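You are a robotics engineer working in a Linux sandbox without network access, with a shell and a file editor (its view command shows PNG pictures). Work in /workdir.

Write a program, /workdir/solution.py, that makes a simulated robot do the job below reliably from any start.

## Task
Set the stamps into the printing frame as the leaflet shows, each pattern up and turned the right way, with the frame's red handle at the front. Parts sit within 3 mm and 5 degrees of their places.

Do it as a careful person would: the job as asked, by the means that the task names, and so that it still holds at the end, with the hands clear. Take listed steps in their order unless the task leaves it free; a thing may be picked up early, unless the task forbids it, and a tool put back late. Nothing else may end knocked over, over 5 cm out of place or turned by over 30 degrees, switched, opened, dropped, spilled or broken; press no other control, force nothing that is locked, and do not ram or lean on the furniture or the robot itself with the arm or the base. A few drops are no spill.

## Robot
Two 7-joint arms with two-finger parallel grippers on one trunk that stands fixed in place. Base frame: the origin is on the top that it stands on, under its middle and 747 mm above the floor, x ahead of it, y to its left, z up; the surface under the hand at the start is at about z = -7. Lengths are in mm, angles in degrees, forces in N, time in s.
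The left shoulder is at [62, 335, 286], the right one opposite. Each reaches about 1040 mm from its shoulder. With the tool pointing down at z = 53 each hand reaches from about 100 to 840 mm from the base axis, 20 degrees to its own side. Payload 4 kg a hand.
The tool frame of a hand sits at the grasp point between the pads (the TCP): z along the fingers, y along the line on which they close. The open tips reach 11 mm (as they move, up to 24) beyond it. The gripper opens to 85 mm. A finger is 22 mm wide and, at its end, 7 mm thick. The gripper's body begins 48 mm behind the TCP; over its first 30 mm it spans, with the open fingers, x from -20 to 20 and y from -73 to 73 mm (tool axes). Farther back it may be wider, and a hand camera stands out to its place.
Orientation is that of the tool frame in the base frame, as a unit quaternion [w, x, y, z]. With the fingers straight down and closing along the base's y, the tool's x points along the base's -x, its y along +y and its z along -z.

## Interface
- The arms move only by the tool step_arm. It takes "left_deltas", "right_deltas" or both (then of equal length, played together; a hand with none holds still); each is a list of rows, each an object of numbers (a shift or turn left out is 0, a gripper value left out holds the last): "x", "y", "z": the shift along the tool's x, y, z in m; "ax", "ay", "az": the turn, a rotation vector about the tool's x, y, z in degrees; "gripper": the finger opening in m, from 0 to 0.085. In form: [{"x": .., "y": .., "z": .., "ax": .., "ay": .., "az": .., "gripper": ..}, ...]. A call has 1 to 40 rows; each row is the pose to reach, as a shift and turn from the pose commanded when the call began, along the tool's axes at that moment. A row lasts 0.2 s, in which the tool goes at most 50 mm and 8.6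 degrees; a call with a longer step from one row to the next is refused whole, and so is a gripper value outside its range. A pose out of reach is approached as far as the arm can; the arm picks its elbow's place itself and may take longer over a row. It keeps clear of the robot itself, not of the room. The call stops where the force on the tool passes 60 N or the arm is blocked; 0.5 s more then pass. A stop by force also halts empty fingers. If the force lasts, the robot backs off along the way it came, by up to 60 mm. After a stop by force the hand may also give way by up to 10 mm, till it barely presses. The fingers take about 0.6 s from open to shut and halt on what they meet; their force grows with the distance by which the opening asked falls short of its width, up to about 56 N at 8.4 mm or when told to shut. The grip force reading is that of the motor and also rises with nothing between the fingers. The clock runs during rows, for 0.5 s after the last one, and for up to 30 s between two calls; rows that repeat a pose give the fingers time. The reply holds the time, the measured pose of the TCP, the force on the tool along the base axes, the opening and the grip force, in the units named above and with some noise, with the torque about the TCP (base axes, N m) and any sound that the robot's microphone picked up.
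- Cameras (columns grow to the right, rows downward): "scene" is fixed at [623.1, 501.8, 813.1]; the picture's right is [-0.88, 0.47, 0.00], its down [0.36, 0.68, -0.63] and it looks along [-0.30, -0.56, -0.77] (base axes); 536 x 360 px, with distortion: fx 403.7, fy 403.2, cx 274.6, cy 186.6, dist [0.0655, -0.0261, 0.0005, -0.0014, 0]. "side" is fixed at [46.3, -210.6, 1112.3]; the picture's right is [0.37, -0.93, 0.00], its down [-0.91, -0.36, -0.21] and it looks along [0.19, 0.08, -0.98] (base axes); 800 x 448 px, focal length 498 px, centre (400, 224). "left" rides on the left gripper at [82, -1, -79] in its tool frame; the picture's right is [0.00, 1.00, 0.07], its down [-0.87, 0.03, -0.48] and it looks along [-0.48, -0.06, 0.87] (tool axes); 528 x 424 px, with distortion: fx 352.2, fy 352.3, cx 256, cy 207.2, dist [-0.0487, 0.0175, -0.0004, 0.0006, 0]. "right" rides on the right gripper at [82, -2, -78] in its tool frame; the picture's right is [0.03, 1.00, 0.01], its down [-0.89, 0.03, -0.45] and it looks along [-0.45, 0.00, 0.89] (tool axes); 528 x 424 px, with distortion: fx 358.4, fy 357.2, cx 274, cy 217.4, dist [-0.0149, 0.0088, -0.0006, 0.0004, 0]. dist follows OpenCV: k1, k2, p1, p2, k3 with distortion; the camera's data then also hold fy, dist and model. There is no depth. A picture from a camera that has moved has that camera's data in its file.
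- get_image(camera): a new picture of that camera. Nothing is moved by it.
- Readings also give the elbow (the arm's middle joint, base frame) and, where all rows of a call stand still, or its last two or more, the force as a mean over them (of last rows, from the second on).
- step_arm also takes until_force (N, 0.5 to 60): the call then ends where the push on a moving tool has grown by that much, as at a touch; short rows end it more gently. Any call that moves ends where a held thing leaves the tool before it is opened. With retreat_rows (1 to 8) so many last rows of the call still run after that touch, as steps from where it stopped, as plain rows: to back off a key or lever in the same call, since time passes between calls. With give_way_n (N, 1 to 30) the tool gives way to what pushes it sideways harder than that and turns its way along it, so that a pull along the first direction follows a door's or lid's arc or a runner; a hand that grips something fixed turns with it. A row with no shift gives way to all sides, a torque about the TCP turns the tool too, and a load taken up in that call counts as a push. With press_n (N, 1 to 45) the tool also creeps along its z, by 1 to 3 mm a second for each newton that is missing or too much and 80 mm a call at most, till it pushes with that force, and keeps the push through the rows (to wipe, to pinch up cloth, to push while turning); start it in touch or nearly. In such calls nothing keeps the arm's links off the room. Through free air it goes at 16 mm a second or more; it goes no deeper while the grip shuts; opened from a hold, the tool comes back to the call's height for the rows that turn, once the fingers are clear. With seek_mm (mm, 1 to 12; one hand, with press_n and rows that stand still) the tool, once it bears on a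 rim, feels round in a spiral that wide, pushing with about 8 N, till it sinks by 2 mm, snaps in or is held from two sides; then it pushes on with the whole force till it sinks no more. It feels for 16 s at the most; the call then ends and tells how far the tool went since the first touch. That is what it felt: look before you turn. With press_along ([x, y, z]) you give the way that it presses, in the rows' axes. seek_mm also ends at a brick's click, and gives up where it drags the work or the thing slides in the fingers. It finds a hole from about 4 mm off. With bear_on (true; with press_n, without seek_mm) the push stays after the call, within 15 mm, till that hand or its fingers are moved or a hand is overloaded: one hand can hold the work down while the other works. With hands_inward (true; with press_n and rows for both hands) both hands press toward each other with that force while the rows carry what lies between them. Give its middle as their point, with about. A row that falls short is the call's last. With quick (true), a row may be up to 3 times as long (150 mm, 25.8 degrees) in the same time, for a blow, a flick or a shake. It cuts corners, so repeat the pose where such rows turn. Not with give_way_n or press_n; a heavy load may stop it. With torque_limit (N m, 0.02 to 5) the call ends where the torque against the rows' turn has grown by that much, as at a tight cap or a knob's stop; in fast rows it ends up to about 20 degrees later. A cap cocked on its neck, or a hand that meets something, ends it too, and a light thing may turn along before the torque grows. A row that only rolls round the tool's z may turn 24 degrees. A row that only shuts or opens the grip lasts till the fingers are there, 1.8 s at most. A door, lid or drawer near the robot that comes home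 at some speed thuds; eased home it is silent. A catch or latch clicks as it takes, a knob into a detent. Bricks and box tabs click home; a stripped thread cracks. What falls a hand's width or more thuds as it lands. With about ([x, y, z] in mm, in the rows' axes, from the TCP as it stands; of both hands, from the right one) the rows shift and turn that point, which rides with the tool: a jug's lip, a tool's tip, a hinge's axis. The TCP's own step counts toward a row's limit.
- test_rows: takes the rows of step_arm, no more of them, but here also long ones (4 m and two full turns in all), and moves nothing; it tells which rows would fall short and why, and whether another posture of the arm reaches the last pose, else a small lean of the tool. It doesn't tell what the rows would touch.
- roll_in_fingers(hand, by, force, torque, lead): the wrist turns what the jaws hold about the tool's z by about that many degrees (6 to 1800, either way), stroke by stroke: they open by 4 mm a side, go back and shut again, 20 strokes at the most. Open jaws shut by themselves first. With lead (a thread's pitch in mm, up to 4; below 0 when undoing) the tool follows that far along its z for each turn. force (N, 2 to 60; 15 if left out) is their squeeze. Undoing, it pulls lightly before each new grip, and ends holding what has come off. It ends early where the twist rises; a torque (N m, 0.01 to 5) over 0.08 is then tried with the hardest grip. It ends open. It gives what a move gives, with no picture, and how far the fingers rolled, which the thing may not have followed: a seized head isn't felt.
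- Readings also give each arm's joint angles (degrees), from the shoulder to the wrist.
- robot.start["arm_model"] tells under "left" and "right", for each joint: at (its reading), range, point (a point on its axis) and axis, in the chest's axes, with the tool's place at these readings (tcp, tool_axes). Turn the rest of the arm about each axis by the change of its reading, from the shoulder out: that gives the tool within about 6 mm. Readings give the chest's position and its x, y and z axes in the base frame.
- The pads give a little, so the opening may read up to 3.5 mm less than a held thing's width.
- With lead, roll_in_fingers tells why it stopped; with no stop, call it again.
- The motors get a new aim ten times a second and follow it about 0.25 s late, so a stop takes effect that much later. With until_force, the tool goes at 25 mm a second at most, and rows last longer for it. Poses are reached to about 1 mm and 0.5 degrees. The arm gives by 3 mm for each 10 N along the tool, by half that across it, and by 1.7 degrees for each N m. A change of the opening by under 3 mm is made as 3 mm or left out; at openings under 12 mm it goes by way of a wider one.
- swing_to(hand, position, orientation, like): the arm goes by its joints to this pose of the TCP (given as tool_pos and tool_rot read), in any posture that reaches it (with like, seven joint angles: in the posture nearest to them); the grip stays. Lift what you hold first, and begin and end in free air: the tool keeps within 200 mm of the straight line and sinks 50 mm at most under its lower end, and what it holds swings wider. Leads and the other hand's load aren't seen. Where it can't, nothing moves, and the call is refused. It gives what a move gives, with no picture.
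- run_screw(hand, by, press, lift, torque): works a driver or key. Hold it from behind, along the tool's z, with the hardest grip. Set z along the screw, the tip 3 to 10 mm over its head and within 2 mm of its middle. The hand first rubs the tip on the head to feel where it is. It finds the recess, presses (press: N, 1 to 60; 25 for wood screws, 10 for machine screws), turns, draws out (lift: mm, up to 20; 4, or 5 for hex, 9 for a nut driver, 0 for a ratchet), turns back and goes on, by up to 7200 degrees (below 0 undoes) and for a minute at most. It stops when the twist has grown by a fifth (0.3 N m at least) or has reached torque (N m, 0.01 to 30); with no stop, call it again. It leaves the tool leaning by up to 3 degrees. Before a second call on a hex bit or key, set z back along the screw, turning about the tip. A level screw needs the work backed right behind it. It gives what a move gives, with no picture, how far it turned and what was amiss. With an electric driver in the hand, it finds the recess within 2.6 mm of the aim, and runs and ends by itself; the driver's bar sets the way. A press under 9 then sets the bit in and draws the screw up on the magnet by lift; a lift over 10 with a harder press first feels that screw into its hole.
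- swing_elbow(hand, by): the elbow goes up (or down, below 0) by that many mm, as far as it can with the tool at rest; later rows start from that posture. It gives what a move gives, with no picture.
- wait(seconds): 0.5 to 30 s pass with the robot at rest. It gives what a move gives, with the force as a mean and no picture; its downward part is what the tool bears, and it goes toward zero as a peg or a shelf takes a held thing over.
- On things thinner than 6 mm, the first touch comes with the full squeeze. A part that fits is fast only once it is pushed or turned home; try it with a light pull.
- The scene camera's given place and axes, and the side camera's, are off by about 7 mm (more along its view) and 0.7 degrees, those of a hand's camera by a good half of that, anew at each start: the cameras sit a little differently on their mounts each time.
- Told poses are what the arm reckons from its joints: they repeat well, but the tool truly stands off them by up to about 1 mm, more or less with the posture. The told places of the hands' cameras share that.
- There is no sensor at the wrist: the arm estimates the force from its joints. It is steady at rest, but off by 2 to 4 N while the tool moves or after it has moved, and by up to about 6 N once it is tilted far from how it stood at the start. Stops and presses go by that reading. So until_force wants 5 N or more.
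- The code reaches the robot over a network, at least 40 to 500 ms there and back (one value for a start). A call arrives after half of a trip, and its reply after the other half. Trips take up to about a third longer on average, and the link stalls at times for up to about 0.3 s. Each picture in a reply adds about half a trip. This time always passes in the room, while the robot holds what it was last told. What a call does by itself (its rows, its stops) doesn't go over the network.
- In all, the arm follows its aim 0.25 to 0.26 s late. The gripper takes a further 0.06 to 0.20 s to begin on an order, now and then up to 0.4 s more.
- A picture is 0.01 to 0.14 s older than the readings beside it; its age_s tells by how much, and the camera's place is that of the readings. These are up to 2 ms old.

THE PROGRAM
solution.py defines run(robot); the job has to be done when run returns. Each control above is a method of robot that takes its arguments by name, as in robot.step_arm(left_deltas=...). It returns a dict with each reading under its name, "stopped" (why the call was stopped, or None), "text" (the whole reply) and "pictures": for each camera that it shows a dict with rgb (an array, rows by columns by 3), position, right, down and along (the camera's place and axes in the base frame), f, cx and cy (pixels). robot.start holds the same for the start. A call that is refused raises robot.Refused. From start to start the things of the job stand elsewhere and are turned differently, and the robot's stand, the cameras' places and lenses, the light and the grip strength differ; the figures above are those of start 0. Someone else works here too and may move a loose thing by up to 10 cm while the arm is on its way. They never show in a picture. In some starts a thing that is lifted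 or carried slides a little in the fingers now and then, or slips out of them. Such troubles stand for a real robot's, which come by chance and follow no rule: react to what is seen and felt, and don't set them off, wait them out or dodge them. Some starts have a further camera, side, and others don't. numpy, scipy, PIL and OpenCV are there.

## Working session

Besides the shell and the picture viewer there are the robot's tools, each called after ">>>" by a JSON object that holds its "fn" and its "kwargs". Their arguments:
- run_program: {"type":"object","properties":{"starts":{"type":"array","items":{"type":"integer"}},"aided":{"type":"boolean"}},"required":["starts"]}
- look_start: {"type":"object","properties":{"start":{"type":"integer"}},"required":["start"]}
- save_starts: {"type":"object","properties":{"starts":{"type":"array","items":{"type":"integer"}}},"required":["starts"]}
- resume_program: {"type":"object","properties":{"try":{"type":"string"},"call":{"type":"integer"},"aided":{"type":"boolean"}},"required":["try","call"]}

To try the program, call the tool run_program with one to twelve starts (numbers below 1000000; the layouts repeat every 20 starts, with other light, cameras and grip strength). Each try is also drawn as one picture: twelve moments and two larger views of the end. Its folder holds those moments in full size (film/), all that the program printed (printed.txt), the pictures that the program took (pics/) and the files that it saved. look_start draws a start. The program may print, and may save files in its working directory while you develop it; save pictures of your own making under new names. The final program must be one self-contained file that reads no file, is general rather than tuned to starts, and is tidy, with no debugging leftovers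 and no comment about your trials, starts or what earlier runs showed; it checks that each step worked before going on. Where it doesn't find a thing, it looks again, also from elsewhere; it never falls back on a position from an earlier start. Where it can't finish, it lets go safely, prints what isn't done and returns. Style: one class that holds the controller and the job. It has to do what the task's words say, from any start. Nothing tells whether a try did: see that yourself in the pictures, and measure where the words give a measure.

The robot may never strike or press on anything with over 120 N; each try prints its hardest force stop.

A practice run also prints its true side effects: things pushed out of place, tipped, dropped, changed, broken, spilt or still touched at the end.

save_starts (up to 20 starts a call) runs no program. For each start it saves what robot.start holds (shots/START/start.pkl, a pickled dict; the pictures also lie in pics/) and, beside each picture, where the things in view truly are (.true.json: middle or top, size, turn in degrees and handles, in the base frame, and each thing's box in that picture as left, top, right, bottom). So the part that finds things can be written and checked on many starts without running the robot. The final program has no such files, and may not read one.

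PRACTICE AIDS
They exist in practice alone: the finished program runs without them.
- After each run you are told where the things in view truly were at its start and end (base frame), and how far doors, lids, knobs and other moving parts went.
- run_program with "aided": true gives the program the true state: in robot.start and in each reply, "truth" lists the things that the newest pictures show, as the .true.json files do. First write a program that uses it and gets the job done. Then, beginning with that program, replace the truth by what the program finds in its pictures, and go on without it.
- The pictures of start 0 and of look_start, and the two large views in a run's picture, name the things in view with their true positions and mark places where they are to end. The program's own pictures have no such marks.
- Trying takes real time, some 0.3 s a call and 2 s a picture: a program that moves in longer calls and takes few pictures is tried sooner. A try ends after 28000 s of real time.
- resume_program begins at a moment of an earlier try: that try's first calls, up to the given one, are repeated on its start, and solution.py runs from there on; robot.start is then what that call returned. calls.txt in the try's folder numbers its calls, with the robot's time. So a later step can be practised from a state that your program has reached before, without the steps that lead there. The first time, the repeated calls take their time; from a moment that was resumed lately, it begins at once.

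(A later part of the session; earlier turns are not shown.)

```bash
cd /workdir && cat src/c_room.py
```

```text
# ---------------------------------------------------------------- room to move

def tool_poses(values):
    """Tool poses from their place (3), lean (2) and the heading of the camera's side."""
    values = np.atleast_2d(values).astype(float)
    poses = np.tile(np.eye(4), (len(values), 1, 1))
    lean = Rotation.from_rotvec(values[:, 3:] * [1, 1, 0], degrees=True)
    poses[:, :3, :3] = (lean * Rotation.from_rotvec(values[:, 3:] * UP, degrees=True)).as_matrix() @ TOOL_DOWN
    poses[:, :3, 3] = values[:, :3]
    return poses


def tool_values(pose):
    axis = np.cross(-UP, pose[:3, 2])
    lean = axis / (np.linalg.norm(axis) + 1e-9) * np.degrees(np.arctan2(np.linalg.norm(axis), -pose[2, 2]))
    return np.array([*pose[:3, 3], *lean[:2], heading(turn(*lean).T @ pose[:3, 0])])


def path_through(points, step):
    """Tool poses, a row's length apart, along these tool values; the first is left out."""
    values = []
    for start, end in zip(points, points[1:]):
        rows = max(np.linalg.norm((end - start)[:3]) / step, np.linalg.norm((end - start)[3:]) / 7)
        values.append(np.linspace(start, end, int(rows) + 2)[1:])
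    return tool_poses(np.vstack(values))


def line(first, last, step):
    """Tool poses along the straight way from one pose to another."""
    start, end = tool_values(first), tool_values(last)
    end[5] = start[5] + wrap(end[5] - start[5])
    return path_through([start, end], step)


def detours(start, end):
    """Ways from one set of tool values to another, the short ones first."""
    yield [start, end]
    sides = (0, -60, 60, -140, 140)
    for offset in sorted(itertools.product(sides, sides, (0, 50, 130, 260)), key=np.linalg.norm)[1:]:
        offset = np.array([*offset, 0, 0, 0])
        yield [start, (start + end) / 2 + offset, end]
        yield [start, start + offset, end + offset, end]
        middle = (start + end)[:3] / 2 + offset[:3]
        yield [start, np.r_[middle, start[3:]], np.r_[middle, end[3:]], end]


def skin(low, high, spacing):
    """Points on a box's faces."""
    axes = [np.linspace(a, b, int((b - a) / spacing) + 2) for a, b in zip(low, high)]
    points = np.stack(np.meshgrid(*axes), -1).reshape(-1, 3)
    return points[((points == low) | (points == high)).any(1)]


def hand_skin(gap):
    spacings = itertools.chain((4, 4, 4, 4, 12, 12), itertools.repeat(22))
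    return np.vstack([skin(*box, spacing) for box, spacing in zip(hand_boxes(gap), spacings)])


def solid(pose, low, high, rounding=0.0):
    """An obstacle: all that is within rounding of a box."""
    low, high = np.array(low, float), np.array(high, float)
    return Record(into=inverse(pose @ make_pose((low + high) / 2)), half=(high - low) / 2, rounding=rounding,
                  bounds=np.sort(transform(pose, corners(low, high)), axis=0)[[0, -1]])


def rod(start, end, radius):
    axes = np.linalg.svd([np.subtract(end, start)])[2].T
    half = np.array([np.linalg.norm(np.subtract(end, start)) / 2, 0, 0])
    return solid(make_pose(np.add(start, end) / 2, axes), -half, half, radius)


MAST = [rod((0, 0, 0), (0, 0, 40), 57), rod((0, 0, 100), (-120, 0, 700), 22),
        solid(np.eye(4), (-110, -27, 80), (78, 27, 105), 2)]


def clearances(poses, points, solids, horizon=40.0):
    """How near these points, carried through the poses, come to each solid; at most horizon."""
    poses = np.reshape(poses, (-1, 4, 4))
    cloud = points @ poses[:, :3, :3].transpose(0, 2, 1) + poses[:, None, :3, 3]
    low, high = cloud.min(1), cloud.max(1)
    nearest = np.full(len(solids), horizon)
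    for number, body in enumerate(solids):
        reach = horizon + body.rounding
        near = cloud[((high > body.bounds[0] - reach) & (low < body.bounds[1] + reach)).all(1)].reshape(-1, 3)
        out = np.abs(transform(body.into, near[near[:, 2] < body.bounds[1, 2] + reach])) - body.half
        if len(out):
            distances = np.linalg.norm(np.maximum(out, 0), axis=1) + np.minimum(out.max(1), 0)
            nearest[number] = min(horizon, distances.min() - body.rounding)
    return nearest


@functools.cache
def grips(kind, scale, top=0):
    """The ways to grip a piece that lies with this face up.

    Each has the tool's pose on the piece, the width gripped, a cost, and the piece's most upright pose on the
    table that leaning the tool can bring about.
    """
    sides, places = ((0, 180), (0, -20, 20, -40, 40)) if kind == "strip" else ((0, 90, 180, 270), (0, -6, 6, -12, 12))
    box, found = piece_box(kind) * scale, []
    face = faces(*box)[top]
    depth = min(RELIEF_TOP * scale - TIP_HEIGHT, 2 * face.half[2] - 4)
    for side, lean, along in itertools.product(sides, (0, 12, -12, 24, -24, 35, -35, 45), places):
        facing = turn(z=side)
        width = 2 * np.abs(facing[:, 1]) @ face.half
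        rotation = facing @ turn(y=-lean) @ TOOL_DOWN
        tips = facing @ [along + 0.1 * lean, 0, 10 * np.sin(np.radians(abs(lean))) - depth]
        leans = [lean] if kind == "strip" else [lean, -35, 55]
        rest = max((turn(*facing[:, 1] * (lean - other)) @ face.pose[:3, :3].T for other in leans),
                   key=lambda turned: round(turned[2, 2], 2))
        outline = corners(*box) @ rest.T
        cost = max(lean, -2 * lean) + 70 * abs(along) / face.half[0] + 3 * np.degrees(np.arccos(round(rest[2, 2], 4)))
        found.append(Record(grip=face.pose @ make_pose(tips - tip_reach(width) * rotation[:, 2], rotation), width=width,
                            cost=cost, rest=make_pose(-np.r_[outline.mean(0)[:2], outline[:, 2].min()], rest)))
    return found
```

```bash
cd /workdir && cat src/b_vision.py
```

```text
# ---------------------------------------------------------------- pictures

def sample(image, pixels):
    pixels = np.asarray(pixels, np.float32)
    flat = pixels.reshape(-1, pixels.shape[-2] if pixels.ndim > 2 else 1, 2)
    values = cv2.remap(image, flat, None, cv2.INTER_LINEAR)
    return values.reshape(pixels.shape[:-1] + image.shape[2:])


def told_camera(picture):
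    axes = np.array([picture["right"], picture["down"], picture["along"]]).T
    return make_pose(picture["position"], Rotation.from_matrix(axes).as_matrix())


def woodness(rgb):
    """Brightness wherever a picture is warmer in colour than the table, and 0 elsewhere."""
    warmth, grey = np.log((rgb[..., 0] + 8) / (rgb[..., 2] + 8)), rgb.mean(2)
    table = np.percentile(warmth[grey >= np.median(grey)], 25)
    return (rgb[..., 1] * np.clip((warmth - table - 0.08) / 0.22, 0, 1)).astype(np.float32)


def make_view(picture):
    """A picture with its camera; 'free' marks the pixels that the hand doesn't hide."""
    rgb = cv2.GaussianBlur(picture["rgb"].astype(np.float32), None, 0.6)
    free = np.zeros(rgb.shape[:2], np.float32)
    free[3:-3, 3:-3] = 1
    return Record(rgb=rgb, grey=rgb.mean(2), red=np.log((rgb[..., 0] + 8) / (rgb[..., 1] + 8)), free=free,
                  wood=woodness(rgb), told=told_camera(picture), camera=told_camera(picture),
                  focal=np.array([picture["f"], picture.get("fy", picture["f"])]),
                  centre=np.array([picture["cx"], picture["cy"]]) - 0.5,
                  dist=np.array(picture.get("dist", np.zeros(5))))


def project(view, points, camera=None):
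    local = transform(inverse(view.camera if camera is None else camera), points)
    depth = np.maximum(local[..., 2], 1.0)
    x, y = np.clip(local[..., 0] / depth, -9, 9), np.clip(local[..., 1] / depth, -9, 9)
    k1, k2, p1, p2, k3 = view.dist
    r2 = np.minimum(x * x + y * y, 2.0)
    gain = 1 + r2 * (k1 + r2 * (k2 + r2 * k3))
    bent = np.stack([x * gain + 2 * p1 * x * y + p2 * (r2 + 2 * x * x),
                     y * gain + 2 * p2 * x * y + p1 * (r2 + 2 * y * y)], -1)
    return bent * view.focal + view.centre


def in_sight(view, points):
    return sample(view.free, project(view, points)) > 0.99


def hiding(view, solids, rim=3):
    """The view with these solids (each given by its corners) masked out."""
    free = view.free.copy()
    for points in solids:
        hull = cv2.convexHull(np.round(project(view, points)).astype(np.int32))
        cv2.fillConvexPoly(free, hull, 0)
        cv2.polylines(free, [hull], True, 0, 2 * rim)
    return amended(view, free=free)


def plan_view(view, z, cell):
    """The part of the level plane z that the view shows: its points, their pixels and which are in sight."""
    eye = view.camera[:3, 3]
    span = np.linspace(-1.6, 1.6, 65) * (eye[2] - z)
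    rough = grid(eye[0] + span, eye[1] + span, z)
    rough = np.vstack([rough[in_sight(view, rough)], eye])
    low, high = rough.min(0) - 20, rough.max(0) + 20
    points = grid(np.arange(low[0], high[0], cell), np.arange(low[1], high[1], cell), z)
    pixels = project(view, points)
    return points, pixels, sample(view.free, pixels) > 0.99


def correlation(first, second):
    first, second = first - first.mean(), second - second.mean()
    return float((first * second).sum() / (np.linalg.norm(first) * np.linalg.norm(second) + 1e-6))


def peaks(score, least, spacing):
    rows, columns = np.nonzero((score > least) & (score == ndimage.maximum_filter(score, spacing)))
    return sorted(zip(rows, columns), key=lambda at: -score[at])


# ---------------------------------------------------------------- fitting shapes to edges

def edge_profiles(view, model, pose, scale, reach):
    """The picture's contrast across each visible model edge, and how the edge moves with the pose."""
    points = transform(pose, model[:, :3] * scale)
    tangents = model[:, 3:6] @ pose[:3, :3].T
    facing = (np.cross(tangents, pose[:3, 2]) * (view.camera[:3, 3] - points)).sum(1)
    wanted = model[:, 6] * facing >= 0
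    keep = wanted & in_sight(view, points)
    if keep.sum() < 20:
        return None
    model, points, tangents = model[keep], points[keep], tangents[keep]
    pixels = project(view, points)
    along = project(view, points + tangents) - pixels
    along /= np.linalg.norm(along, axis=1, keepdims=True) + 1e-9
    outward = along[:, ::-1] * [-1, 1]
    slide = np.stack([((project(view, points + axis) - pixels) * outward).sum(1) for axis in pose[:3, :3].T], 1)
    half = int(2 * reach * np.median(np.linalg.norm(slide, axis=1))) + 6
    offsets = np.arange(-half - 1, half + 2) / 2
    across = pixels[:, None] + offsets[:, None] * outward[:, None]
    colour = sum(sample(view.rgb, across + step * along[:, None]) for step in (-1.2, 0, 1.2)) / 3
    change = colour[:, :-2] - colour[:, 2:]
    bright = model[:, 7:8]
    contrast = np.where(bright == 0, np.sqrt((change ** 2).mean(2)), np.maximum(bright * change.mean(2), 0))
    contrast *= sample(view.free, across[:, 1:-1]) > 0.5
    strength = contrast ** 2 / (contrast ** 2 + (1.5 + 0.06 * colour[:, 1:-1].mean(2)) ** 2)
    doubt = np.hypot(model[:, 8] * slide[:, 2], model[:, 9] * np.linalg.norm(slide, axis=1))
    return Record(model=model, contrast=contrast, strength=strength, half=half, doubt=doubt,
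                  shown=keep.sum() / wanted.sum(),
                  slope=np.hstack([slide, np.radians(np.cross(model[:, :3] * scale, slide))]))


def nudged(pose, step):
    return pose @ make_pose(step[:3], turn(*step[3:6]))


def search_edges(view, model, pose, scale, steps, blur):
    """The pose, of those that these steps (shift and turn, one a row) lead to, whose edges show best."""
    size = np.abs(model[:, :2]).max() * scale
    reach = np.abs(steps[:, :3]).max() * 1.5 + np.radians(np.abs(steps[:, 3:]).max()) * size
    seen = edge_profiles(view, model[::max(1, len(model) // 700)], pose, scale, reach)
    if seen is None:
        return pose
    width = 2 * blur * np.median(np.linalg.norm(seen.slope[:, :3], axis=1))
    strength = ndimage.gaussian_filter1d(seen.strength, width, axis=1)
    index = np.clip(np.round(2 * seen.slope @ steps.T).astype(int) + seen.half, 0, 2 * seen.half)
    return nudged(pose, steps[np.take_along_axis(strength, index, 1).sum(0).argmax()])


def lattice(spans, counts):
    """Steps for search_edges: 2 * count + 1 values within each of the six spans."""
    axes = [np.linspace(-span, span, 2 * count + 1) for span, count in zip(spans, counts)]
    return np.stack(np.meshgrid(*axes), -1).reshape(-1, 6)


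def fit_edges(view, model, pose, scale, freedom, reaches=(2.0, 1.0)):
    """Refines a pose; freedom is how far each of its three shifts and three turns may be off."""
    prior = np.diag(1 / np.maximum([*freedom, 0.2], 1e-4) ** 2)
    total = np.zeros(7)
    for reach in reaches:
        seen = edge_profiles(view, model, pose, scale, reach)
        if seen is None:
            return Record(pose=pose, quality=0.0, lead=0, shown=0.0, points=np.empty((0, 3)))
        before, at, after = seen.contrast[:, :-2], seen.contrast[:, 1:-1], seen.contrast[:, 2:]
        ridge = (at > before) & (at >= after)
        fraction = np.where(ridge, (after - before) / np.maximum(2 * (2 * at - before - after), 1e-6), 0)
        places = (np.arange(1, 2 * seen.half) - seen.half + fraction) / 2
        merit = ridge * seen.strength[:, 1:-1] * np.sqrt(at / (at.max(1, keepdims=True) + 1e-6))
        slope = np.hstack([seen.slope, seen.model[:, 7:8]])  # the last unknown: how far white bleeds into black
        step = np.zeros(7)
        for spread in np.geomspace(seen.half / 4, 0.45, 8):
            variance = spread ** 2 + seen.doubt ** 2
            miss = places - (slope @ step)[:, None]
            pull = merit * np.exp(-miss ** 2 / (2 * variance[:, None]))
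            aim = (pull * places).sum(1) / (pull.sum(1) + 1e-9)
            weighted = slope.T * (pull.sum(1) / (pull.sum(1) + 0.15) / (4 * variance))
            step = np.linalg.solve(weighted @ slope + prior, weighted @ aim - prior @ total)
        pose = nudged(pose, step)
        total[:6] += step[:6]
    near = np.abs(places - (slope @ step)[:, None]) < 0.9 + seen.doubt[:, None]
    found = (merit * near).max(1) > 0.25
    return Record(pose=pose, quality=found.mean(), lead=found.sum() - (~found).sum(), shown=seen.shown,
                  points=seen.model[found, :3])


def best_in_line(view, model, fit, scale, freedom, pitch):
    """What repeats along its length fits nearly as well one pitch farther along; only its ends tell."""
    rivals = [fit_edges(view, model, fit.pose @ make_pose((step * scale, 0, 0)), scale, freedom)
              for step in (-pitch, pitch)]
    return max([fit] + rivals, key=lambda rival: rival.lead + 12 * (rival is fit))


# ---------------------------------------------------------------- finding things

def likeness(view, kind, pose, scale):
    """How well (up to 1) the view shows this piece's white pattern on black at this pose."""
    x, y = half_size(kind) - 2.5
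    face = grid(np.linspace(-x, x, int(1.5 * x)), np.linspace(-y, y, int(1.5 * y)), RELIEF_TOP - 0.5)
    points = transform(pose, face * scale)
    seen = in_sight(view, points)
    if seen.mean() < 0.3 or (view.camera[:3, 3] - points[0, 0]) @ pose[:3, 2] < 0:
        return 0.0
    grey, white = sample(view.grey, project(view, points))[seen], pattern(kind, face)[seen]
    if np.average(grey, weights=white ** 2 + 1e-9) < 1.3 * np.average(grey, weights=(1 - white) ** 2):
        return 0.0
    return correlation(np.sqrt(grey), white)


def fit_piece(view, kind, pose, scale, freedom=(4, 4, 0.5, 0, 0, 6), sunk=False):
    """Refines a piece's pose; the lower edges of one that is sunk in a pocket don't show."""
    model = EDGES[kind][EDGES[kind][:, 2] > POCKET_DEPTH * sunk]
    piece = fit_edges(view, model, pose, scale, freedom, (3.0, 1.0))
    if kind == "strip":
        piece = best_in_line(view, model, piece, scale, freedom, DASH_PITCH)
    piece.kind, piece.fallen, piece.likeness = kind, False, likeness(view, kind, piece.pose, scale)
    piece.good, piece.score = piece.likeness > 0.72 and piece.quality > 0.62, piece.likeness + piece.quality
    return piece


def stamp_guesses(points, grey, seen, cell):
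    """Kind, place and heading wherever the plan view resembles a stamp's pattern."""
    span = np.arange(-11, 12) * cell
    patch = grid(span, span)
    disc = (np.linalg.norm(patch, axis=2) < 16.3).astype(np.float32)
    mean, square = (cv2.filter2D(image, -1, disc / disc.sum()) for image in (grey, grey * grey))
    spread = np.sqrt((np.maximum(square - mean ** 2, 0) + (0.03 * mean) ** 2 + 1e-3) * disc.sum())
    options = [(kind, yaw) for kind in STAMPS for yaw in range(0, SYMMETRY[kind], 10)]
    best, choice = np.zeros_like(grey), np.zeros(grey.shape, int)
    for number, (kind, yaw) in enumerate(options):
        template = pattern(kind, patch @ turn(z=yaw))
        template = (template - np.average(template, weights=disc)) * disc
        score = cv2.filter2D(grey, -1, template / np.linalg.norm(template))
        choice[score > best] = number
        best = np.maximum(best, score)
    best *= (cv2.filter2D(seen.astype(np.float32), -1, disc / disc.sum()) > 0.9) / spread
    return [(options[choice[at]][0], points[at], options[choice[at]][1]) for at in peaks(best, 0.6, 11)[:60]]


def strip_guesses(view, points, grey, seen, cell, scale):
    """Kind, place and heading wherever white dashes line up so that only one place of a strip explains them."""
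    ground = cv2.morphologyEx(grey, cv2.MORPH_OPEN, cv2.getStructuringElement(cv2.MORPH_ELLIPSE, (9, 9)))
    top = cv2.dilate(grey, np.ones((5, 5), np.uint8))
    labels, _ = ndimage.label(seen & (grey > 1.2 * ground) & (grey > (ground + top) / 2))
    dashes = []
    for number, box in enumerate(ndimage.find_objects(labels), 1):
        blob = points[box][labels[box] == number]
        if 45 < len(blob) * cell ** 2 < 160:
            spread, axes = np.linalg.eigh(np.cov(blob.T / scale))
            if 3.6 < np.sqrt(spread[2]) < 5.8 and spread[1] < 6.5:
                dashes.append((blob.mean(0), axes[:, 2]))
    if not dashes:
        return []
    middles, axes = map(np.array, zip(*dashes))
    between = (middles[:, None] - middles) / scale
    length = np.linalg.norm(between, axis=2)
    linked = (np.abs(length - DASH_PITCH) < 3.5) & (np.abs((between * axes).sum(2)) > 0.95 * length)
    count, chains = connected_components(linked & linked.T)
    guesses = []
    for chain in (middles[chains == number] for number in range(count)):
        if not 3 <= len(chain) <= DASHES:
            continue
        axis = np.linalg.svd(chain - chain.mean(0))[2][0]
        pitch, missing = axis * DASH_PITCH * scale, DASHES - len(chain)
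        beyond = chain.mean(0) + np.outer([-1, 1], pitch) * (len(chain) / 2 + 0.85)
        ends = in_sight(view, beyond)
        if not missing or ends.sum() == 1:
            guesses.append(("strip", chain.mean(0) + pitch * missing / 2 * (1 if ends[0] else -1), heading(axis)))
    return guesses


def piece_guesses(view, floor, scale):
    """Kind and rough pose of what looks like a piece that lies pattern up at about this height."""
    cell, rise = 1.5, (RELIEF_TOP - 0.5) * scale
    points, pixels, seen = plan_view(view, floor + rise, cell * scale)
    blur = 0.4 * cell * view.focal[0] / (view.camera[2, 3] - floor)
    grey = np.sqrt(sample(cv2.GaussianBlur(view.grey, None, blur), pixels))
    return [(kind, make_pose(place - rise * UP, turn(z=yaw))) for kind, place, yaw
            in strip_guesses(view, points, grey, seen, cell, scale) + stamp_guesses(points, grey, seen, cell)]


def find_pieces(view, floor, scale, freedom=(4, 4, 0.5, 0, 0, 6)):
    """The pieces that lie flat and pattern up at this height."""
    pieces = []
    for kind, pose in piece_guesses(view, floor, scale):
        if all(apart(pose, other.pose) > 22 * scale for other in pieces):
            piece = fit_piece(view, kind, pose, scale, freedom)
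            if piece.good:
                pieces.append(piece)
    return pieces


def fit_tilted(view, kind, pose, scale):
    """Refines the pose of a piece that needn't lie flat, by its pattern."""
    freedom = (8, 8, 8, 12, 12, 8)
    return fit_piece(view, kind, fit_piece(view, kind, pose, scale, freedom, sunk=True).pose, scale, freedom, sunk=True)


def fit_fallen(view, kind, pose, scale):
    """Refines the pose of a piece whose pattern needn't show, by its wooden block."""
    for reach in (5.0, 3.0, 1.5):
        eye = transform(inverse(pose), view.camera[:3, 3]) / scale
        shown = [face for face in block_faces(kind) if transform(inverse(face.pose), eye)[2] > np.linalg.norm(eye) / 8]
        model = np.vstack([face_edges(face) for face in shown])
        piece = fit_edges(view, model, pose, scale, (8, 8, 8, 12, 12, 12), (reach,))
        pose = piece.pose

    def levels(image, points):
        points = transform(pose, points * scale)
        return np.percentile(np.r_[0, sample(image, project(view, points))[in_sight(view, points)]], [6, 50, 90])

    top = max(shown, key=lambda face: pose[2] @ face.pose[:, 2])
    area = grid(*(np.arange(2 - half, half - 2, 2) for half in top.half[:2]))
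    low, _, high = levels(view.wood, transform(top.pose, area))
    piece.kind, piece.fallen, piece.likeness = kind, True, low / (high + 5)
    piece.good = piece.likeness > 0.65 and piece.quality > 0.86
    if piece.good and kind == "strip":
        seam = np.vstack([model[model[:, 7] > 0, :3], top.pose[:3, 3]])
        piece.good = levels(view.grey, seam + 1.5 * UP)[1] < levels(view.grey, seam - 2.5 * UP)[1] / 2
    piece.score = piece.good + piece.quality + piece.lead / 500
    return piece


def fit_askew(view, kind, pose, scale, fallen=False):
    """Fits a piece that shows where this pose has it, but which may be tilted and nearer or farther."""
    pivot = transform(pose, (WOOD_TOP / 2 if fallen else RELIEF_TOP) * scale * UP)
    fits = []
    for roll, pitch in itertools.product((-23, 0, 23), (-7, 0, 7) if kind == "strip" else (-23, 0, 23)):
        tilt = make_pose(pivot, turn(*roll * pose[:3, 0] + pitch * np.cross(UP, pose[:3, 0])))
        fits.append((fit_fallen if fallen else fit_tilted)(view, kind, tilt @ shifted(pose, -pivot), scale))
    return max(fits, key=lambda fit: fit.score)


def fallen_guesses(view, kind, floor, scale):
    """Rough poses of a piece on its side or its face, wherever the plan view has a patch of pale wood that size."""
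    cell, guesses = 2.0, []
    for face in block_faces(kind)[1:2 if kind == "strip" else 3]:
        points, pixels, seen = plan_view(view, floor + 2 * face.half[2] * scale, cell * scale)
        wood = cv2.morphologyEx(sample(view.wood, pixels) * seen, cv2.MORPH_OPEN, np.ones((3, 3)))
        span = np.arange(-face.half[0] // cell - 8, face.half[0] // cell + 10) * cell
        yaws, scores = np.arange(0, 180, 200 / face.half[0]), []
        for yaw in yaws:
            out = (np.abs(grid(span, span) @ turn(z=yaw)) - face.half)[..., :2].max(2)
            inside, ring = out < -1, (out > 1) & (out < 7)
            scores.append(cv2.filter2D(wood, -1, inside / inside.sum() - 0.7 * ring / ring.sum()))
        best, choice = np.max(scores, 0), np.argmax(scores, 0)
        under = inverse(make_pose(face.pose[:3, 3] * scale, face.pose[:3, :3]))
        guesses += [make_pose(points[at], turn(z=yaws[choice[at]] + flip)) @ under
                    for at in peaks(best, max(15, best.max() / 2), 15)[:5] for flip in (0, 180)]
    return guesses


def handle_redness(view, pose, scale):
    """How much redder than the wood the handle's place is; None where it's out of sight."""
    handle = transform(pose, grid(np.linspace(-26, 26, 9), -FRAME_HALF[1] - np.array([4, 7, 10]), -4) * scale)
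    wood = transform(pose, grid(np.linspace(-100, 100, 21), [-115, -83, -28, 28, 83, 115]) * scale)
    handle, wood = (sample(view.red, project(view, at))[in_sight(view, at)] for at in (handle, wood))
    return np.percentile(handle, 75) - np.median(wood) if len(handle) > 8 and len(wood) > 8 else None


def frame_guesses(view, top, scale):
    """Poses at which the plan view has a brown patch of the frame's size on a paler ground."""
    cell = 6.0
    points, pixels, seen = plan_view(view, top, cell)
    seen = seen.astype(np.float32)
    red = sample(cv2.GaussianBlur(view.red - 0.25 * np.log(view.grey + 8), None, 2), pixels) * seen
    span = np.arange(-34, 35) * cell / scale
    best, choice = np.zeros_like(red), np.zeros_like(red)
    for yaw in range(0, 90, 5):
        out = np.abs(grid(span, span) @ turn(z=yaw)).max(2) - np.mean(FRAME_HALF)
        parts = []
        for zone in (out < 0, (out > -30) & (out < 0), (out > 8) & (out < 30)):
            kernel = zone.astype(np.float32) / zone.sum()
            share = cv2.filter2D(seen, -1, kernel, borderType=cv2.BORDER_CONSTANT)
            parts.append((cv2.filter2D(red, -1, kernel, borderType=cv2.BORDER_CONSTANT) / (share + 1e-4), share))
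        (whole, _), (rim, rim_share), (ground, ground_share) = parts
        score = ((whole + rim) / 2 - ground) * (np.minimum(rim_share, ground_share) > 0.45)
        choice[score > best] = yaw
        best = np.maximum(best, score)
    return [make_pose(points[at], turn(z=choice[at] + quarter)) for at in peaks(best, 0.08, 15)[:3]
            for quarter in (0, 90)]


def align_frame(view, model, pose, scale, size_doubt):
    """A frame's pose near this rough one at which its edges show best."""
    sight = pose[:3, :3].T @ (view.camera[:3, 3] - pose[:3, 3])
    for spans, counts, blur in (((21, 21, size_doubt, 0, 0, 6), (7, 7, 4, 0, 0, 3), 2.0),
                                ((4, 4, size_doubt / 4, 0, 0, 2), (4, 4, 3, 0, 0, 3), 0.8)):
        steps = lattice(spans, counts)
        steps[:, :3] = steps[:, :3] * [1, 1, 0] + steps[:, 2:3] * sight
        pose = search_edges(view, model, pose, scale, steps, blur)
    return pose


def find_frame(view, top, scale):
    """The empty frame's fit, or None. Its distance from the camera is as uncertain as the scale."""
    freedom = (5, 5, 8, 0.7, 0.7, 2)
    fits = [fit_edges(view, FRAME_EDGES, align_frame(view, FRAME_EDGES, pose, scale, 0.12), scale, freedom)
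            for pose in frame_guesses(view, top, scale)]
    for fit in sorted(fits, key=lambda fit: -fit.quality):
        if fit.quality < 0.68 or fit.shown < 0.4:
            continue
        ways = [fit.pose, fit.pose @ make_pose(rotation=turn(z=180))]
        redness = [handle_redness(view, way, scale) or 0 for way in ways]
        if max(redness) > 0.25:
            return fit_edges(view, FRAME_EDGES, ways[np.argmax(redness)], scale, freedom, (1.0,))
    return None


def calibrate(sightings, scale, table, table_doubt):
    """Hand camera corrections, table height and scale that best explain all sightings together.

    A sighting holds a view, the number of the thing seen, its rough pose, points of it and their pixels.
    """
    views = list({id(seen.view): seen.view for seen in sightings}.values())
    numbers = {id(view): number for number, view in enumerate(views)}
    things = {seen.thing: [*seen.pose[:2, 3], heading(seen.pose[:, 0])] for seen in sightings}
    start = np.concatenate([[table, scale], np.zeros(6 * (2 + len(views))), *things.values()])
    doubt = np.concatenate([[table_doubt, 0.1], np.tile([4, 4, 4, 0.45, 0.45, 0.45], 2),
                            np.tile([0.35, 0.35, 0.35, 0.04, 0.04, 0.04], len(views)),
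                            np.tile([50, 50, 5], len(things))])

    def unpack(change):
        values = start + change * doubt
        end = 2 + 6 * (2 + len(views))
        steps = [nudged(np.eye(4), step) for step in values[2:end].reshape(-1, 6)]
        places = {thing: make_pose((x, y, values[0]), turn(z=yaw))
                  for thing, (x, y, yaw) in zip(things, values[end:].reshape(-1, 3))}
        return Record(table=values[0], scale=values[1], mounts=dict(zip(HANDS, steps)), sway=steps[2:], places=places)

    def misses(change):
        guess = unpack(change)
        cameras = [view.told @ guess.mounts[view.hand] @ sway for view, sway in zip(views, guess.sway)]
        errors = np.concatenate([
            (project(seen.view, transform(guess.places[seen.thing], seen.points * guess.scale),
                     cameras[numbers[id(seen.view)]]) - seen.pixels).ravel() / 0.3 for seen in sightings])
        return np.concatenate([errors / (1 + (errors / 3) ** 2) ** 0.3, change])

    result = optimize.least_squares(misses, np.zeros(len(start)), max_nfev=40, ftol=1e-4)
    found = unpack(result.x)
    found.error = 0.3 * np.percentile(np.abs(result.fun[:-len(start)]), 85)
    return found


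def sighting(view, fit, scale, thing):
    """What calibrate needs of a fit: some points of the thing, with z from the table up, and their pixels."""
    if hasattr(fit, "kind"):
        points, lift = np.array([[*fit.points[:, :2].mean(0) * (fit.kind == "strip"), RELIEF_TOP - 1]]), 0
    else:
        points, lift = fit.points[::len(fit.points) // 16], FRAME_HEIGHT
    return Record(view=view, thing=thing, pose=fit.pose, points=points + lift * UP,
                  pixels=project(view, transform(fit.pose, points * scale)))


# ---------------------------------------------------------------- the leaflet

def dark_quadrangles(view):
    """Corner pixels, anticlockwise as seen, of the large dark four-sided patches."""
    for level in np.linspace(*np.percentile(view.grey[view.free > 0], [8, 92]), 9)[1:-1]:
        dark = cv2.morphologyEx((view.free * (view.grey < level)).astype(np.uint8), cv2.MORPH_OPEN, np.ones((3, 3)))
        for contour in cv2.findContours(dark, cv2.RETR_LIST, cv2.CHAIN_APPROX_NONE)[0]:
            area = cv2.contourArea(contour)
            if area > 4000:
                outline = cv2.approxPolyDP(contour, 0.12 * np.sqrt(area), True)
                if len(outline) == 4 and cv2.isContourConvex(outline):
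                    yield outline[:, 0].astype(np.float32)


def read_panel(view, quadrangle):
    """Reads a quadrangle as the filled frame seen from above, if it is one with its handle at the first side."""
    warp = cv2.getPerspectiveTransform(rectangle(*FRAME_HALF).astype(np.float32), quadrangle)
    grey = np.sqrt(view.grey)

    def pixels(points):
        return cv2.perspectiveTransform(np.ascontiguousarray(points[..., :2]), warp)

    def match(kind, yaw, place, play=4):
        x, y = half_size(kind).astype(int) - 3
        area = grid(np.arange(-x - play, x + play + 1), np.arange(-y - play, y + play + 1))
        template = pattern(kind, area[play:-play, play:-play] @ turn(z=yaw))
        picture = sample(grey, pixels(area + [*place, 0]))
        return cv2.matchTemplate(picture, cv2.GaussianBlur(template, None, 1), cv2.TM_CCOEFF_NORMED).max(), kind, yaw

    handle, wood = (np.median(sample(view.red, pixels(grid(np.linspace(-25, 25, 11), [y - 2, y, y + 2]))))
                    for y in (-FRAME_HALF[1] - 6, -FRAME_HALF[1] + 6))
    if handle < wood + 0.1 or min(match("strip", 0, place)[0] for place in SLOTS) < 0.55:
        return None
    ranked = [sorted(match(kind, yaw, place) for kind in STAMPS for yaw in range(0, SYMMETRY[kind], 90))
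              for place in CELLS]
    if any(cell[-1][0] < max(0.62, cell[-2][0] + 0.1) for cell in ranked):
        return None
    return Record(design=[cell[-1][1:] for cell in ranked] + [("strip", 0)] * len(SLOTS), quadrangle=quadrangle,
                  score=np.mean([cell[-1][0] for cell in ranked]))


def read_leaflet(view):
    """The kind and turn for each pocket, and the pose that the panel would have if drawn at full size."""
    panels = [read_panel(view, np.roll(quadrangle, start, axis=0))
              for quadrangle in dark_quadrangles(view) for start in range(4)]
    panel = max(filter(None, panels), key=lambda panel: panel.score, default=None)
    if panel:
        lens = np.array([[view.focal[0], 0, view.centre[0]], [0, view.focal[1], view.centre[1]], [0, 0, 1]])
        outline = np.c_[rectangle(*FRAME_HALF), np.zeros(4)]
        _, rotation, place = cv2.solvePnP(outline, panel.quadrangle, lens, view.dist, flags=cv2.SOLVEPNP_SQPNP)
        pose = view.camera @ make_pose(place.ravel(), turn(*np.degrees(rotation.ravel())))
        model = [edges(line @ turn(z=yaw)[:2, :2].T + place, 0, 4, bright=1)
                 for (kind, yaw), place in zip(panel.design, POCKETS) for line in relief(kind)]
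        panel.pose = fit_edges(view, np.vstack(model + [edges(outline[:, :2], 0, 4)]), pose, 1,
                               (30, 30, 30, 10, 10, 5), (3, 2, 1)).pose
    return panel
```

```bash
cd /workdir && sed -n 1,420p src/d_job.py
```

```text
# ---------------------------------------------------------------- the job

class Typesetter:
    """Controls the arms and does the job. A RuntimeError tells that the job can't be taken further."""

    def __init__(self, robot):
        self.robot, self.readings = robot, robot.start
        self.shoulders = {}
        for hand in HANDS:
            foot, shoulder = robot.start["arm_model"][hand]["point"][:2]
            self.shoulders[hand] = np.add(robot.start["chest position"], [*foot[:2], shoulder[2]])
        self.brackets = {hand: inverse(self.tool(hand)) @ told_camera(robot.start["pictures"][hand]) for hand in HANDS}
        self.mounts = {hand: np.eye(4) for hand in HANDS}
        self.hands, self.parked = HANDS, set()
        self.table, self.scale = 0.0, 1.0
        self.frame = self.home = self.leaflet = self.design = self.held = self.lost_at = None
        self.loose, self.seated, self.refused, self.ground = [], set(), [], []

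    # ------------------------------------------------------------ readings and plain moves

    def tool(self, hand):
        w, x, y, z = self.readings[hand + "_tool_rot"]
        return make_pose(self.readings[hand + "_tool_pos"], Rotation.from_quat([x, y, z, w]).as_matrix())

    def gap(self, hand):
        return float(np.clip(self.readings[hand + "_finger_gap"], 0, WIDE_OPEN))

    def rows(self, hand, poses, gap):
        grip = {} if gap is None else {"gripper": gap / 1000}
        rows, last = [], np.zeros(3)
        for step in inverse(self.tool(hand)) @ np.array(poses):
            short = turn_of(step)
            long = short * (1 - 360 / (np.linalg.norm(short) + 1e-9))
            last = min(short, long, key=lambda way: np.linalg.norm(way - last))
            rows.append(dict(zip(("x", "y", "z", "ax", "ay", "az"), np.r_[step[:3, 3] / 1000, last].tolist()), **grip))
        return {hand + "_deltas": rows}

    def play(self, hand, poses, gap=None, **options):
        """Runs the tool through these poses; False if it was stopped."""
        self.readings = self.robot.step_arm(**self.rows(hand, poses, gap), **options)
        return not self.readings["stopped"]

    def rehearse(self, hand, poses, gap=None):
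        """What the arm says of running through these poses."""
        poses = poses[::-1][::len(poses) // 40 + 1][::-1]
        return self.robot.test_rows(**self.rows(hand, poses, gap))["text"]

    def is_at(self, hand, goal, distance, angle):
        miss = inverse(self.tool(hand)) @ goal
        return np.linalg.norm(miss[:3, 3]) < distance and np.linalg.norm(turn_of(miss)) < angle

    def straight(self, hand, goal, step=20.0, gap=None, **options):
        return self.play(hand, line(self.tool(hand), goal, step), gap, **options)

    def set_gap(self, hand, gap):
        self.play(hand, [self.tool(hand)] * 2, gap)

    # ------------------------------------------------------------ finding a way

    def wrist(self, hand, poses):
        """The wrist's distance and heading from the shoulder."""
        reach = poses[..., :3, 3] - HAND_LENGTH * poses[..., :3, 2] - self.shoulders[hand]
        return np.linalg.norm(reach, axis=-1), heading(reach.T)

    def roll(self, hand, pose):
        """The wrist's roll, which is 0 with the camera on the far side."""
        return wrap(tool_values(pose)[5] - self.wrist(hand, pose)[1])

    def overreach(self, hand, poses):
        """How far the wrist is beyond its range, or swung round toward the mast or the back."""
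        distance, azimuth = self.wrist(hand, poses)
        inward = -azimuth if hand == "left" else azimuth
        return np.max([WRIST_REACH[0] - distance, distance - WRIST_REACH[1], 3 * (inward - 93), 3 * (-inward - 115)])

    def strain(self, hand, pose):
        """A cost that grows toward the arm's limits and is infinite beyond them."""
        excess = self.overreach(hand, pose)
        roll = np.inf if excess > 0 else abs(self.roll(hand, pose))
        return np.inf if roll > ROLL_LIMIT else 0.5 * max(0, roll - 125) + 0.3 * max(0, excess + 40)

    def room(self):
        """The leaflet and the wall; till the leaflet is read, it is taken to stand right behind the frame."""
        if self.frame is None:
            return []
        pose, half = self.leaflet, SHEET_HALF
        if pose is None:
            pose, half = self.frame @ make_pose(np.array([0, FRAME_HALF[1] - 20, -FRAME_HEIGHT]) * self.scale), 400
        return [solid(pose @ make_pose(rotation=turn(x=SHEET_SLOPE)), (-half, 0, -300), (half, SHEET_LENGTH, 0), 6),
                solid(pose, (-2000, WALL_BEHIND, 0), (2000, 2000, 2000))]

    def piece_solid(self, piece):
        return solid(piece.pose, *piece_box(piece.kind) * self.scale)

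    def piece_corners(self, kind):
        return corners(*piece_box(kind) * self.scale)

    def piece_skin(self, kind):
        return skin(*piece_box(kind) * self.scale, 10)

    def arm_solids(self, hand):
        joints = [self.shoulders[hand], self.readings[hand + "_elbow"],
                  *transform(self.tool(hand), [[0, 0, -HAND_LENGTH], [0, 0, -40], [60, 0, -110]])]
        return [rod(start, end, radius) for start, end, radius in zip(joints, joints[1:], (50, 70, 70, 70))]

    def obstacles(self, without=None):
        """All that a hand has to keep clear of, but for the other arm."""
        solids = self.room() + MAST
        for shoulder in self.shoulders.values():
            foot = shoulder * [1, 1, 0]
            solids += [rod(foot, shoulder, 48), solid(make_pose(foot), (-50, -50, -20), (50, 50, 10))]
        if self.frame is not None:
            x, y, z, half, out = np.array([*FRAME_HALF, FRAME_HEIGHT, HANDLE_HALF, HANDLE_OUT]) * self.scale
            solids += [solid(self.frame, (-x, -y, -z), (x, y, 0)),
                       solid(self.frame, (-half, -y - out, -z), (half, 0, 0)),
                       solid(np.eye(4), (-2000, -2000, -500), (2000, 2000, self.table))]
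        pieces = self.seated_pieces(self.frame) + [piece for piece in self.loose if piece is not without]
        return solids + [self.piece_solid(piece) for piece in pieces]

    def holds(self, hand):
        return self.held is not None and self.held.hand == hand

    def laden_skin(self, hand, gap):
        """Points on the hand and on what it holds; with no gap given, the opening stays as it is."""
        points = hand_skin(gap or self.gap(hand))
        if not self.holds(hand):
            return points
        return np.vstack([points, transform(inverse(self.held.grip), self.piece_skin(self.held.kind))])

    def routes(self, hand, goal, gap):
        """Paths to the goal that keep the hand and its load clear and don't wind the wrist past its stop."""
        tool = self.tool(hand)
        start, end = tool_values(tool), tool_values(goal)
        roll = self.readings[hand + "_joint angles"][6] * (1 if hand == "right" else -1)
        start[5] = self.wrist(hand, tool)[1] + roll + wrap(self.roll(hand, tool) - roll)
        end[5] = self.wrist(hand, goal)[1] + self.roll(hand, goal)
        points, solids = self.laden_skin(hand, gap), self.obstacles() + self.arm_solids(OTHER_HAND[hand])
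        wanted = clearances([tool, goal], points, solids, 9.0) - 1
        allowed = max(self.overreach(hand, tool), 0) + 2
        for way in detours(start, end):
            path = path_through(way, 25 if self.held else 40)
            if (self.overreach(hand, path) < allowed
                    and (clearances(path_through(way, 20), points, solids, 9.0) > wanted).all()):
                yield path

    def travel(self, hand, goal, gap=None, onward=()):
        """Moves to the goal, provided that the onward poses are in reach from there."""
        if self.frame is not None:
            self.park(OTHER_HAND[hand])
        return self.follow_route(hand, goal, gap, onward)

    def follow_route(self, hand, goal, gap=None, onward=()):
        self.raise_elbow(hand)
        for path in itertools.islice(self.routes(hand, goal, gap), 0, 13, 4):
            verdict = self.rehearse(hand, [*path, *onward], gap)
            if "no clear posture" in verdict:
                break
            if "fall short" not in verdict:
                self.parked.discard(hand)
                if all(self.advance(hand, part, gap) for part in np.array_split(path, (len(path) - 1) // 18 + 1)):
                    return True
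                break
        self.refused.append((hand, goal))
        return False

    def advance(self, hand, poses, gap):
        self.raise_elbow(hand)
        return self.play(hand, poses, gap) and self.is_at(hand, poses[-1], 8, 1.5)

    def raise_elbow(self, hand):
        """Turning the tool swings the elbow out to the side; this brings it back up, clear of the mast and the wall."""
        reach = transform(self.tool(hand), -HAND_LENGTH * UP) - self.shoulders[hand]
        reach /= np.linalg.norm(reach)
        out = np.cross(reach, np.cross(self.readings[hand + "_elbow"] - self.shoulders[hand], reach))
        sag = np.linalg.norm(out) * np.linalg.norm(reach[:2]) - out[2]
        if sag > 30:
            self.readings = self.robot.swing_elbow(hand=hand, by=float(sag))

    def was_refused(self, hand, goal):
        return any(hand == other and np.linalg.norm(goal[:3, 3] - pose[:3, 3]) < 8
                   and np.linalg.norm(goal[:3, :3] - pose[:3, :3]) < 0.12 for other, pose in self.refused)

    def has_room(self, hand, pose, gap, margin):
        return clearances(pose, self.laden_skin(hand, gap), self.obstacles()).min() > margin

    def park(self, hand):
        """Takes a hand up and as far to its own side as the wall allows."""
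        if hand in self.parked:
            return
        roll = np.clip(self.roll(hand, self.tool(hand)), -90, 90)
        for outward, own_roll in itertools.product((85, 60, 30, 0, -15, -30, -45), (roll, -90, 90)):
            azimuth = outward if hand == "left" else -outward
            place = self.shoulders[hand] + turn(z=azimuth) @ [290, 0, 130 if outward > 45 else 260]
            goal = tool_poses([*place, 0, 0, azimuth + own_roll])[0]
            if self.has_room(hand, goal, None, 15) and self.follow_route(hand, goal):
                self.parked.add(hand)
                return

    # ------------------------------------------------------------ looking

    def view_of(self, camera, picture):
        view = make_view(picture)
        if camera not in HANDS:
            return view
        view.hand, view.camera = camera, view.told @ self.mounts[camera]
        view.tool = view.told @ inverse(self.brackets[camera])
        return hiding(view, [transform(view.tool, corners(*box)) for box in hand_boxes(self.gap(camera))[:6]], 6)

    def look(self, camera):
        return self.view_of(camera, self.robot.get_image(camera=camera)["pictures"][camera])

    def past_load(self, view):
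        """The view with the held piece masked out."""
        if not self.holds(view.hand):
            return view
        return hiding(view, [transform(view.tool @ inverse(self.held.grip), self.piece_skin(self.held.kind))])

    def look_at(self, point, distance, hand=None, side=None, lean=15):
        """A view with this point in its middle, taken from that side if possible; None if no hand gets there."""
        hands, gap = ([self.held.hand], None) if self.held else ([hand] if hand else self.hands, WIDE_OPEN)
        options = []
        for hand, bearing, own_lean in itertools.product(hands, range(0, 360, 20), (-25, -10, 0, 15, 28)):
            pose = make_pose(rotation=turn(z=bearing) @ turn(y=-own_lean) @ TOOL_DOWN)
            pose[:3, 3] = point - transform(pose @ self.brackets[hand], [0, -0.12 * distance, distance])
            wanted = tool_values(self.tool(hand))[5] if side is None else side
            cost = (self.strain(hand, pose) + abs(wrap(bearing - wanted)) * (0.05 if side is None else 0.5)
                    + 0.5 * abs(own_lean - lean) + 10 * (hand in self.parked))
            if np.isfinite(cost):
                options.append((cost, hand, pose))
        roomy = (option for option in sorted(options, key=lambda option: option[0]) if self.has_room(*option[1:], gap, 20))
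        for _, hand, pose in itertools.islice(roomy, 20):
            if self.travel(hand, pose, gap):
                return self.past_load(self.look(hand))
        return None

    def seat_in(self, frame, pocket):
        place = np.array([*POCKETS[pocket], -POCKET_DEPTH]) * self.scale
        return frame @ make_pose(place, turn(z=self.design[pocket][1]))

    def seated_pieces(self, frame):
        return [Record(kind=self.design[pocket][0], pose=self.seat_in(frame, pocket)) for pocket in self.seated]

    def fit_frame(self, view, pose, height_doubt=0.7):
        """Finds the frame near this pose, by its own edges and by the patterns of what is set in it; or None."""
        covered = hiding(view, [transform(piece.pose, self.piece_corners(piece.kind))
                                for piece in self.seated_pieces(pose)], 2)
        points = transform(pose, FRAME_EDGES[:, :3] * self.scale)
        parts = [FRAME_EDGES[in_sight(covered, points) | ~in_sight(view, points)]]
        for pocket in self.seated:
            kind, yaw = self.design[pocket]
            parts.append(relief_edges(kind, RELIEF_TOP - POCKET_DEPTH, 5, yaw, POCKETS[pocket], slack=0.6))
        model, freedom = np.vstack(parts), (4, 4, height_doubt, 0.3, 0.3, 1.5)
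        fit = fit_edges(view, model, pose, self.scale, freedom)
        if fit.quality < 0.8:
            pose = align_frame(view, model, pose, self.scale, height_doubt / 200)
            fit = max(fit, fit_edges(view, model, pose, self.scale, freedom), key=lambda fit: fit.quality)
        fit = best_in_line(view, model, fit, self.scale, freedom, COLUMN_PITCH)
        return fit if fit.quality > 0.65 and len(fit.points) > 80 else None

    def track_frame(self, view, afield=False):
        """Brings the frame's pose up to date with a view. Only afield, with all of it in view, may it have moved far."""
        top, yaw = self.table + FRAME_HEIGHT * self.scale, heading(self.frame[:, 0])
        poses = [make_pose((*self.frame[:2, 3], top), turn(z=yaw))]
        for guess in frame_guesses(view, top, self.scale)[::2] if afield else ():
            poses.append(make_pose(guess[:3, 3], turn(z=yaw + wrap(heading(guess[:, 0]) - yaw, 90))))
        fits = filter(None, [self.fit_frame(view, pose) for pose in poses])
        fit = max(fits, key=lambda fit: fit.quality, default=None)
        moved = fit and apart(fit.pose, self.frame) > 10
        if not fit or moved and not afield:
            return False
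        self.frame, self.home = fit.pose, fit.pose if moved else self.home
        return True

    def survey_frame(self):
        """Looks at the whole frame, wherever it stands by now, and at what lies in it and round it."""
        for distance, side in ((310, None), (420, 0), (420, 120), (420, -120)):
            view = self.look_at(self.frame[:3, 3], distance, side=side)
            if view and self.note_all(view):
                return
        raise RuntimeError("the printing frame is no longer to be seen")

    def sight_frame(self, views):
        """Takes the frame's rough place and size from the view that shows it best."""
        fits = [(find_frame(view, self.table + FRAME_HEIGHT, 1.0), view) for view in views]
        fits = [(fit, view) for fit, view in fits if fit and fit.quality > 0.75]
        if fits:
            fit, view = max(fits, key=lambda found: found[0].quality)
            eye = view.camera[:3, 3]
            self.scale = (eye[2] - self.table) / (eye[2] - fit.pose[2, 3] + FRAME_HEIGHT)
            self.frame = make_pose(eye + (fit.pose[:3, 3] - eye) * self.scale, turn(z=heading(fit.pose[:, 0])))
        return bool(fits)

    def locate_frame(self):
        pictures = self.robot.start["pictures"]
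        if self.sight_frame([self.view_of(*item) for item in pictures.items()]):
            return
        for (x, y, bearing), hand in itertools.product(((330, 200, 110), (250, 180, 80), (380, 190, 125)), HANDS):
            sign = 1 if hand == "left" else -1
            self.straight(hand, shifted(self.tool(hand), (420 - self.tool(hand)[2, 3]) * UP), 40)
            self.travel(hand, tool_poses([x, sign * y, 420, 0, 0, sign * bearing])[0])
            if self.sight_frame([self.look(camera) for camera in pictures if camera == hand or camera not in HANDS]):
                return
        raise RuntimeError("the printing frame wasn't found")

    def circle_frame(self, hand):
        """Views of the frame from four sides; none if the arm stands beside the leaflet, next to the wall."""
        if transform(inverse(self.frame), self.shoulders[hand])[1] > FRAME_HALF[1]:
            return []
        middle = self.frame[:3, 3]
        away, sign = heading(middle - self.shoulders[hand]), np.copysign(1, self.roll(hand, self.tool(hand)))
        views = (self.look_at(middle, distance, hand, away + sign * roll, lean)
                 for roll, distance, lean in ((130, 340, 0), (45, 200, 15), (-45, 340, 15), (-130, 200, 0)))
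        return list(filter(None, views))

    def feel_frame(self, hand):
        """Sets the finger tips on the frame's two middle rails; returns how much higher they are than was thought."""
        gap = ROW_PITCH * self.scale - 7.5
        goals = [self.frame @ make_pose(tip_reach(gap) * UP, turn(z=yaw) @ TOOL_DOWN) for yaw in (0, 180)]
        for goal in sorted(goals, key=lambda goal: self.strain(hand, goal) - goal[:, 0] @ self.tool(hand)[:, 0]):
            if self.travel(hand, shifted(goal, 30 * UP), gap, [goal]):
                self.straight(hand, shifted(goal, -9 * UP), 2.5, until_force=10)
                error = self.tool(hand)[2, 3] - goal[2, 3]
                self.straight(hand, shifted(goal, 60 * UP))
                if abs(error) < 7:
                    return error
        return 0.0

    def adopt(self, calibration, views):
        self.table, self.scale, self.mounts = calibration.table, calibration.scale, calibration.mounts
        self.frame = self.home = shifted(calibration.places["frame"], FRAME_HEIGHT * self.scale * UP)
        for view in views:
            view.camera = view.told @ self.mounts[view.hand]

    def measure(self):
        """Finds the things' size, the table's height and how the hand cameras sit; False if the views disagree."""
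        views = [view for hand in HANDS for view in self.circle_frame(hand)]
        self.sight_frame(views[-2:])
        for height_doubt in (8, 2):
            sightings = self.sightings(views, height_doubt)
            counts = Counter(seen.view.hand for seen in sightings if seen.thing == "frame")
            self.hands = [hand for hand in HANDS if counts[hand] > 2]
            if not self.hands:
                return False
            calibration = calibrate(sightings, self.scale, self.table, 12)
            self.adopt(calibration, views)
        if calibration.error > 0.3:
            return False
        self.adopt(calibrate(sightings, self.scale, self.table + self.feel_frame(self.hands[-1]), 0.2), views)
        for view in views:
            self.note_pieces(view)
        return True

    def sightings(self, views, height_doubt):
        """The frame and the stamps in these views; a stamp has the same number in each."""
        found, marks = [], []
        for view in views:
            fit = self.fit_frame(view, self.frame, height_doubt) or find_frame(view, self.frame[2, 3], self.scale)
            if fit:
                found.append(sighting(view, fit, self.scale, "frame"))
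            for piece in find_pieces(view, self.table, self.scale, (4, 4, height_doubt, 0, 0, 6)):
                if piece.kind != "strip":
                    marks.append(piece.pose)
                    first = next(number for number, mark in enumerate(marks) if apart(mark, piece.pose) < 25)
                    found.append(sighting(view, piece, self.scale, first))
        return found

    def study_leaflet(self):
        toward_front = heading(-self.frame[:, 1])
        for (x, y), distance in itertools.product(((130, 190), (210, 200), (50, 200), (130, 250), (280, 230)), (290, 230)):
            view = self.look_at(transform(self.frame, [x, y, 40]), distance, side=toward_front, lean=-15)
            panel = view and read_leaflet(view)
            if panel:
                eye, facing = view.camera[:3, 3], turn(z=heading(panel.pose[:, 0]))
                offset = facing @ turn(x=SHEET_SLOPE) @ [*PANEL_PLACE, 0]
                ray = panel.pose[:3, 3] - eye
                self.leaflet = make_pose(eye + ray * (self.table + offset[2] - eye[2]) / ray[2] - offset, facing)
                self.design = panel.design
                self.note_pieces(view)
                return
        raise RuntimeError("the leaflet couldn't be read")

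    def face_of(self, piece):
        return transform(piece.pose, RELIEF_TOP * self.scale * UP)

    def add_loose(self, piece):
        """Lists a piece in place of what was taken to lie there. Pictures on the leaflet are no pieces."""
        middle = RELIEF_TOP / 2 * UP[None]
        if self.leaflet is None or clearances(piece.pose, middle, self.room()).min() > -12:
            distances = clearances(piece.pose, middle, [self.piece_solid(other) for other in self.loose])
            self.loose = [other for other, distance in zip(self.loose, distances) if distance > 2] + [piece]

    def note_pieces(self, view):
        """Lists the pieces that lie flat on the table in this view."""
        for piece in find_pieces(view, self.table, self.scale):
            if (np.abs(transform(inverse(self.frame), piece.pose[:3, 3])[:2]) / FRAME_HALF).max() > self.scale:
                self.ground.append(piece.pose[:2, 3])
                self.add_loose(piece)

    def note_strays(self, view):
        """Lists missing pieces that lie on something, or askew, in this view."""
        for rise in (8, 22, 40):
            for kind, pose in piece_guesses(view, self.table + rise, self.scale) if self.missing() else ():
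                known = [piece for piece in self.loose + self.seated_pieces(self.frame) if piece.kind == kind]
                pixels = project(view, [self.face_of(piece) for piece in [Record(pose=pose)] + known])
                if kind in self.missing() and (np.linalg.norm(pixels[1:] - pixels[0], axis=1) > 15).all():
                    piece = fit_askew(view, kind, pose, self.scale)
                    if piece.good and -10 < piece.pose[2, 3] - self.table < 55:
                        self.add_loose(piece)

    def bed(self, view, piece):
        """Slides a fallen piece along the line of sight till it rests on something; False if nothing is near."""
        sight = view.camera[:3, 3] - piece.pose[:3, 3]
        points, solids = self.piece_skin(piece.kind), self.obstacles()
        for rise in range(-14, 13):
            if clearances(shifted(piece.pose, rise * sight / sight[2]), points, solids).min() > -2:
                piece.pose = shifted(piece.pose, (rise + 2) * sight / sight[2])
                return rise > -14
        return False

    def note_fallen(self, view):
        """Lists a missing piece that lies on its side or its face in this view. Its kind is a guess."""
```

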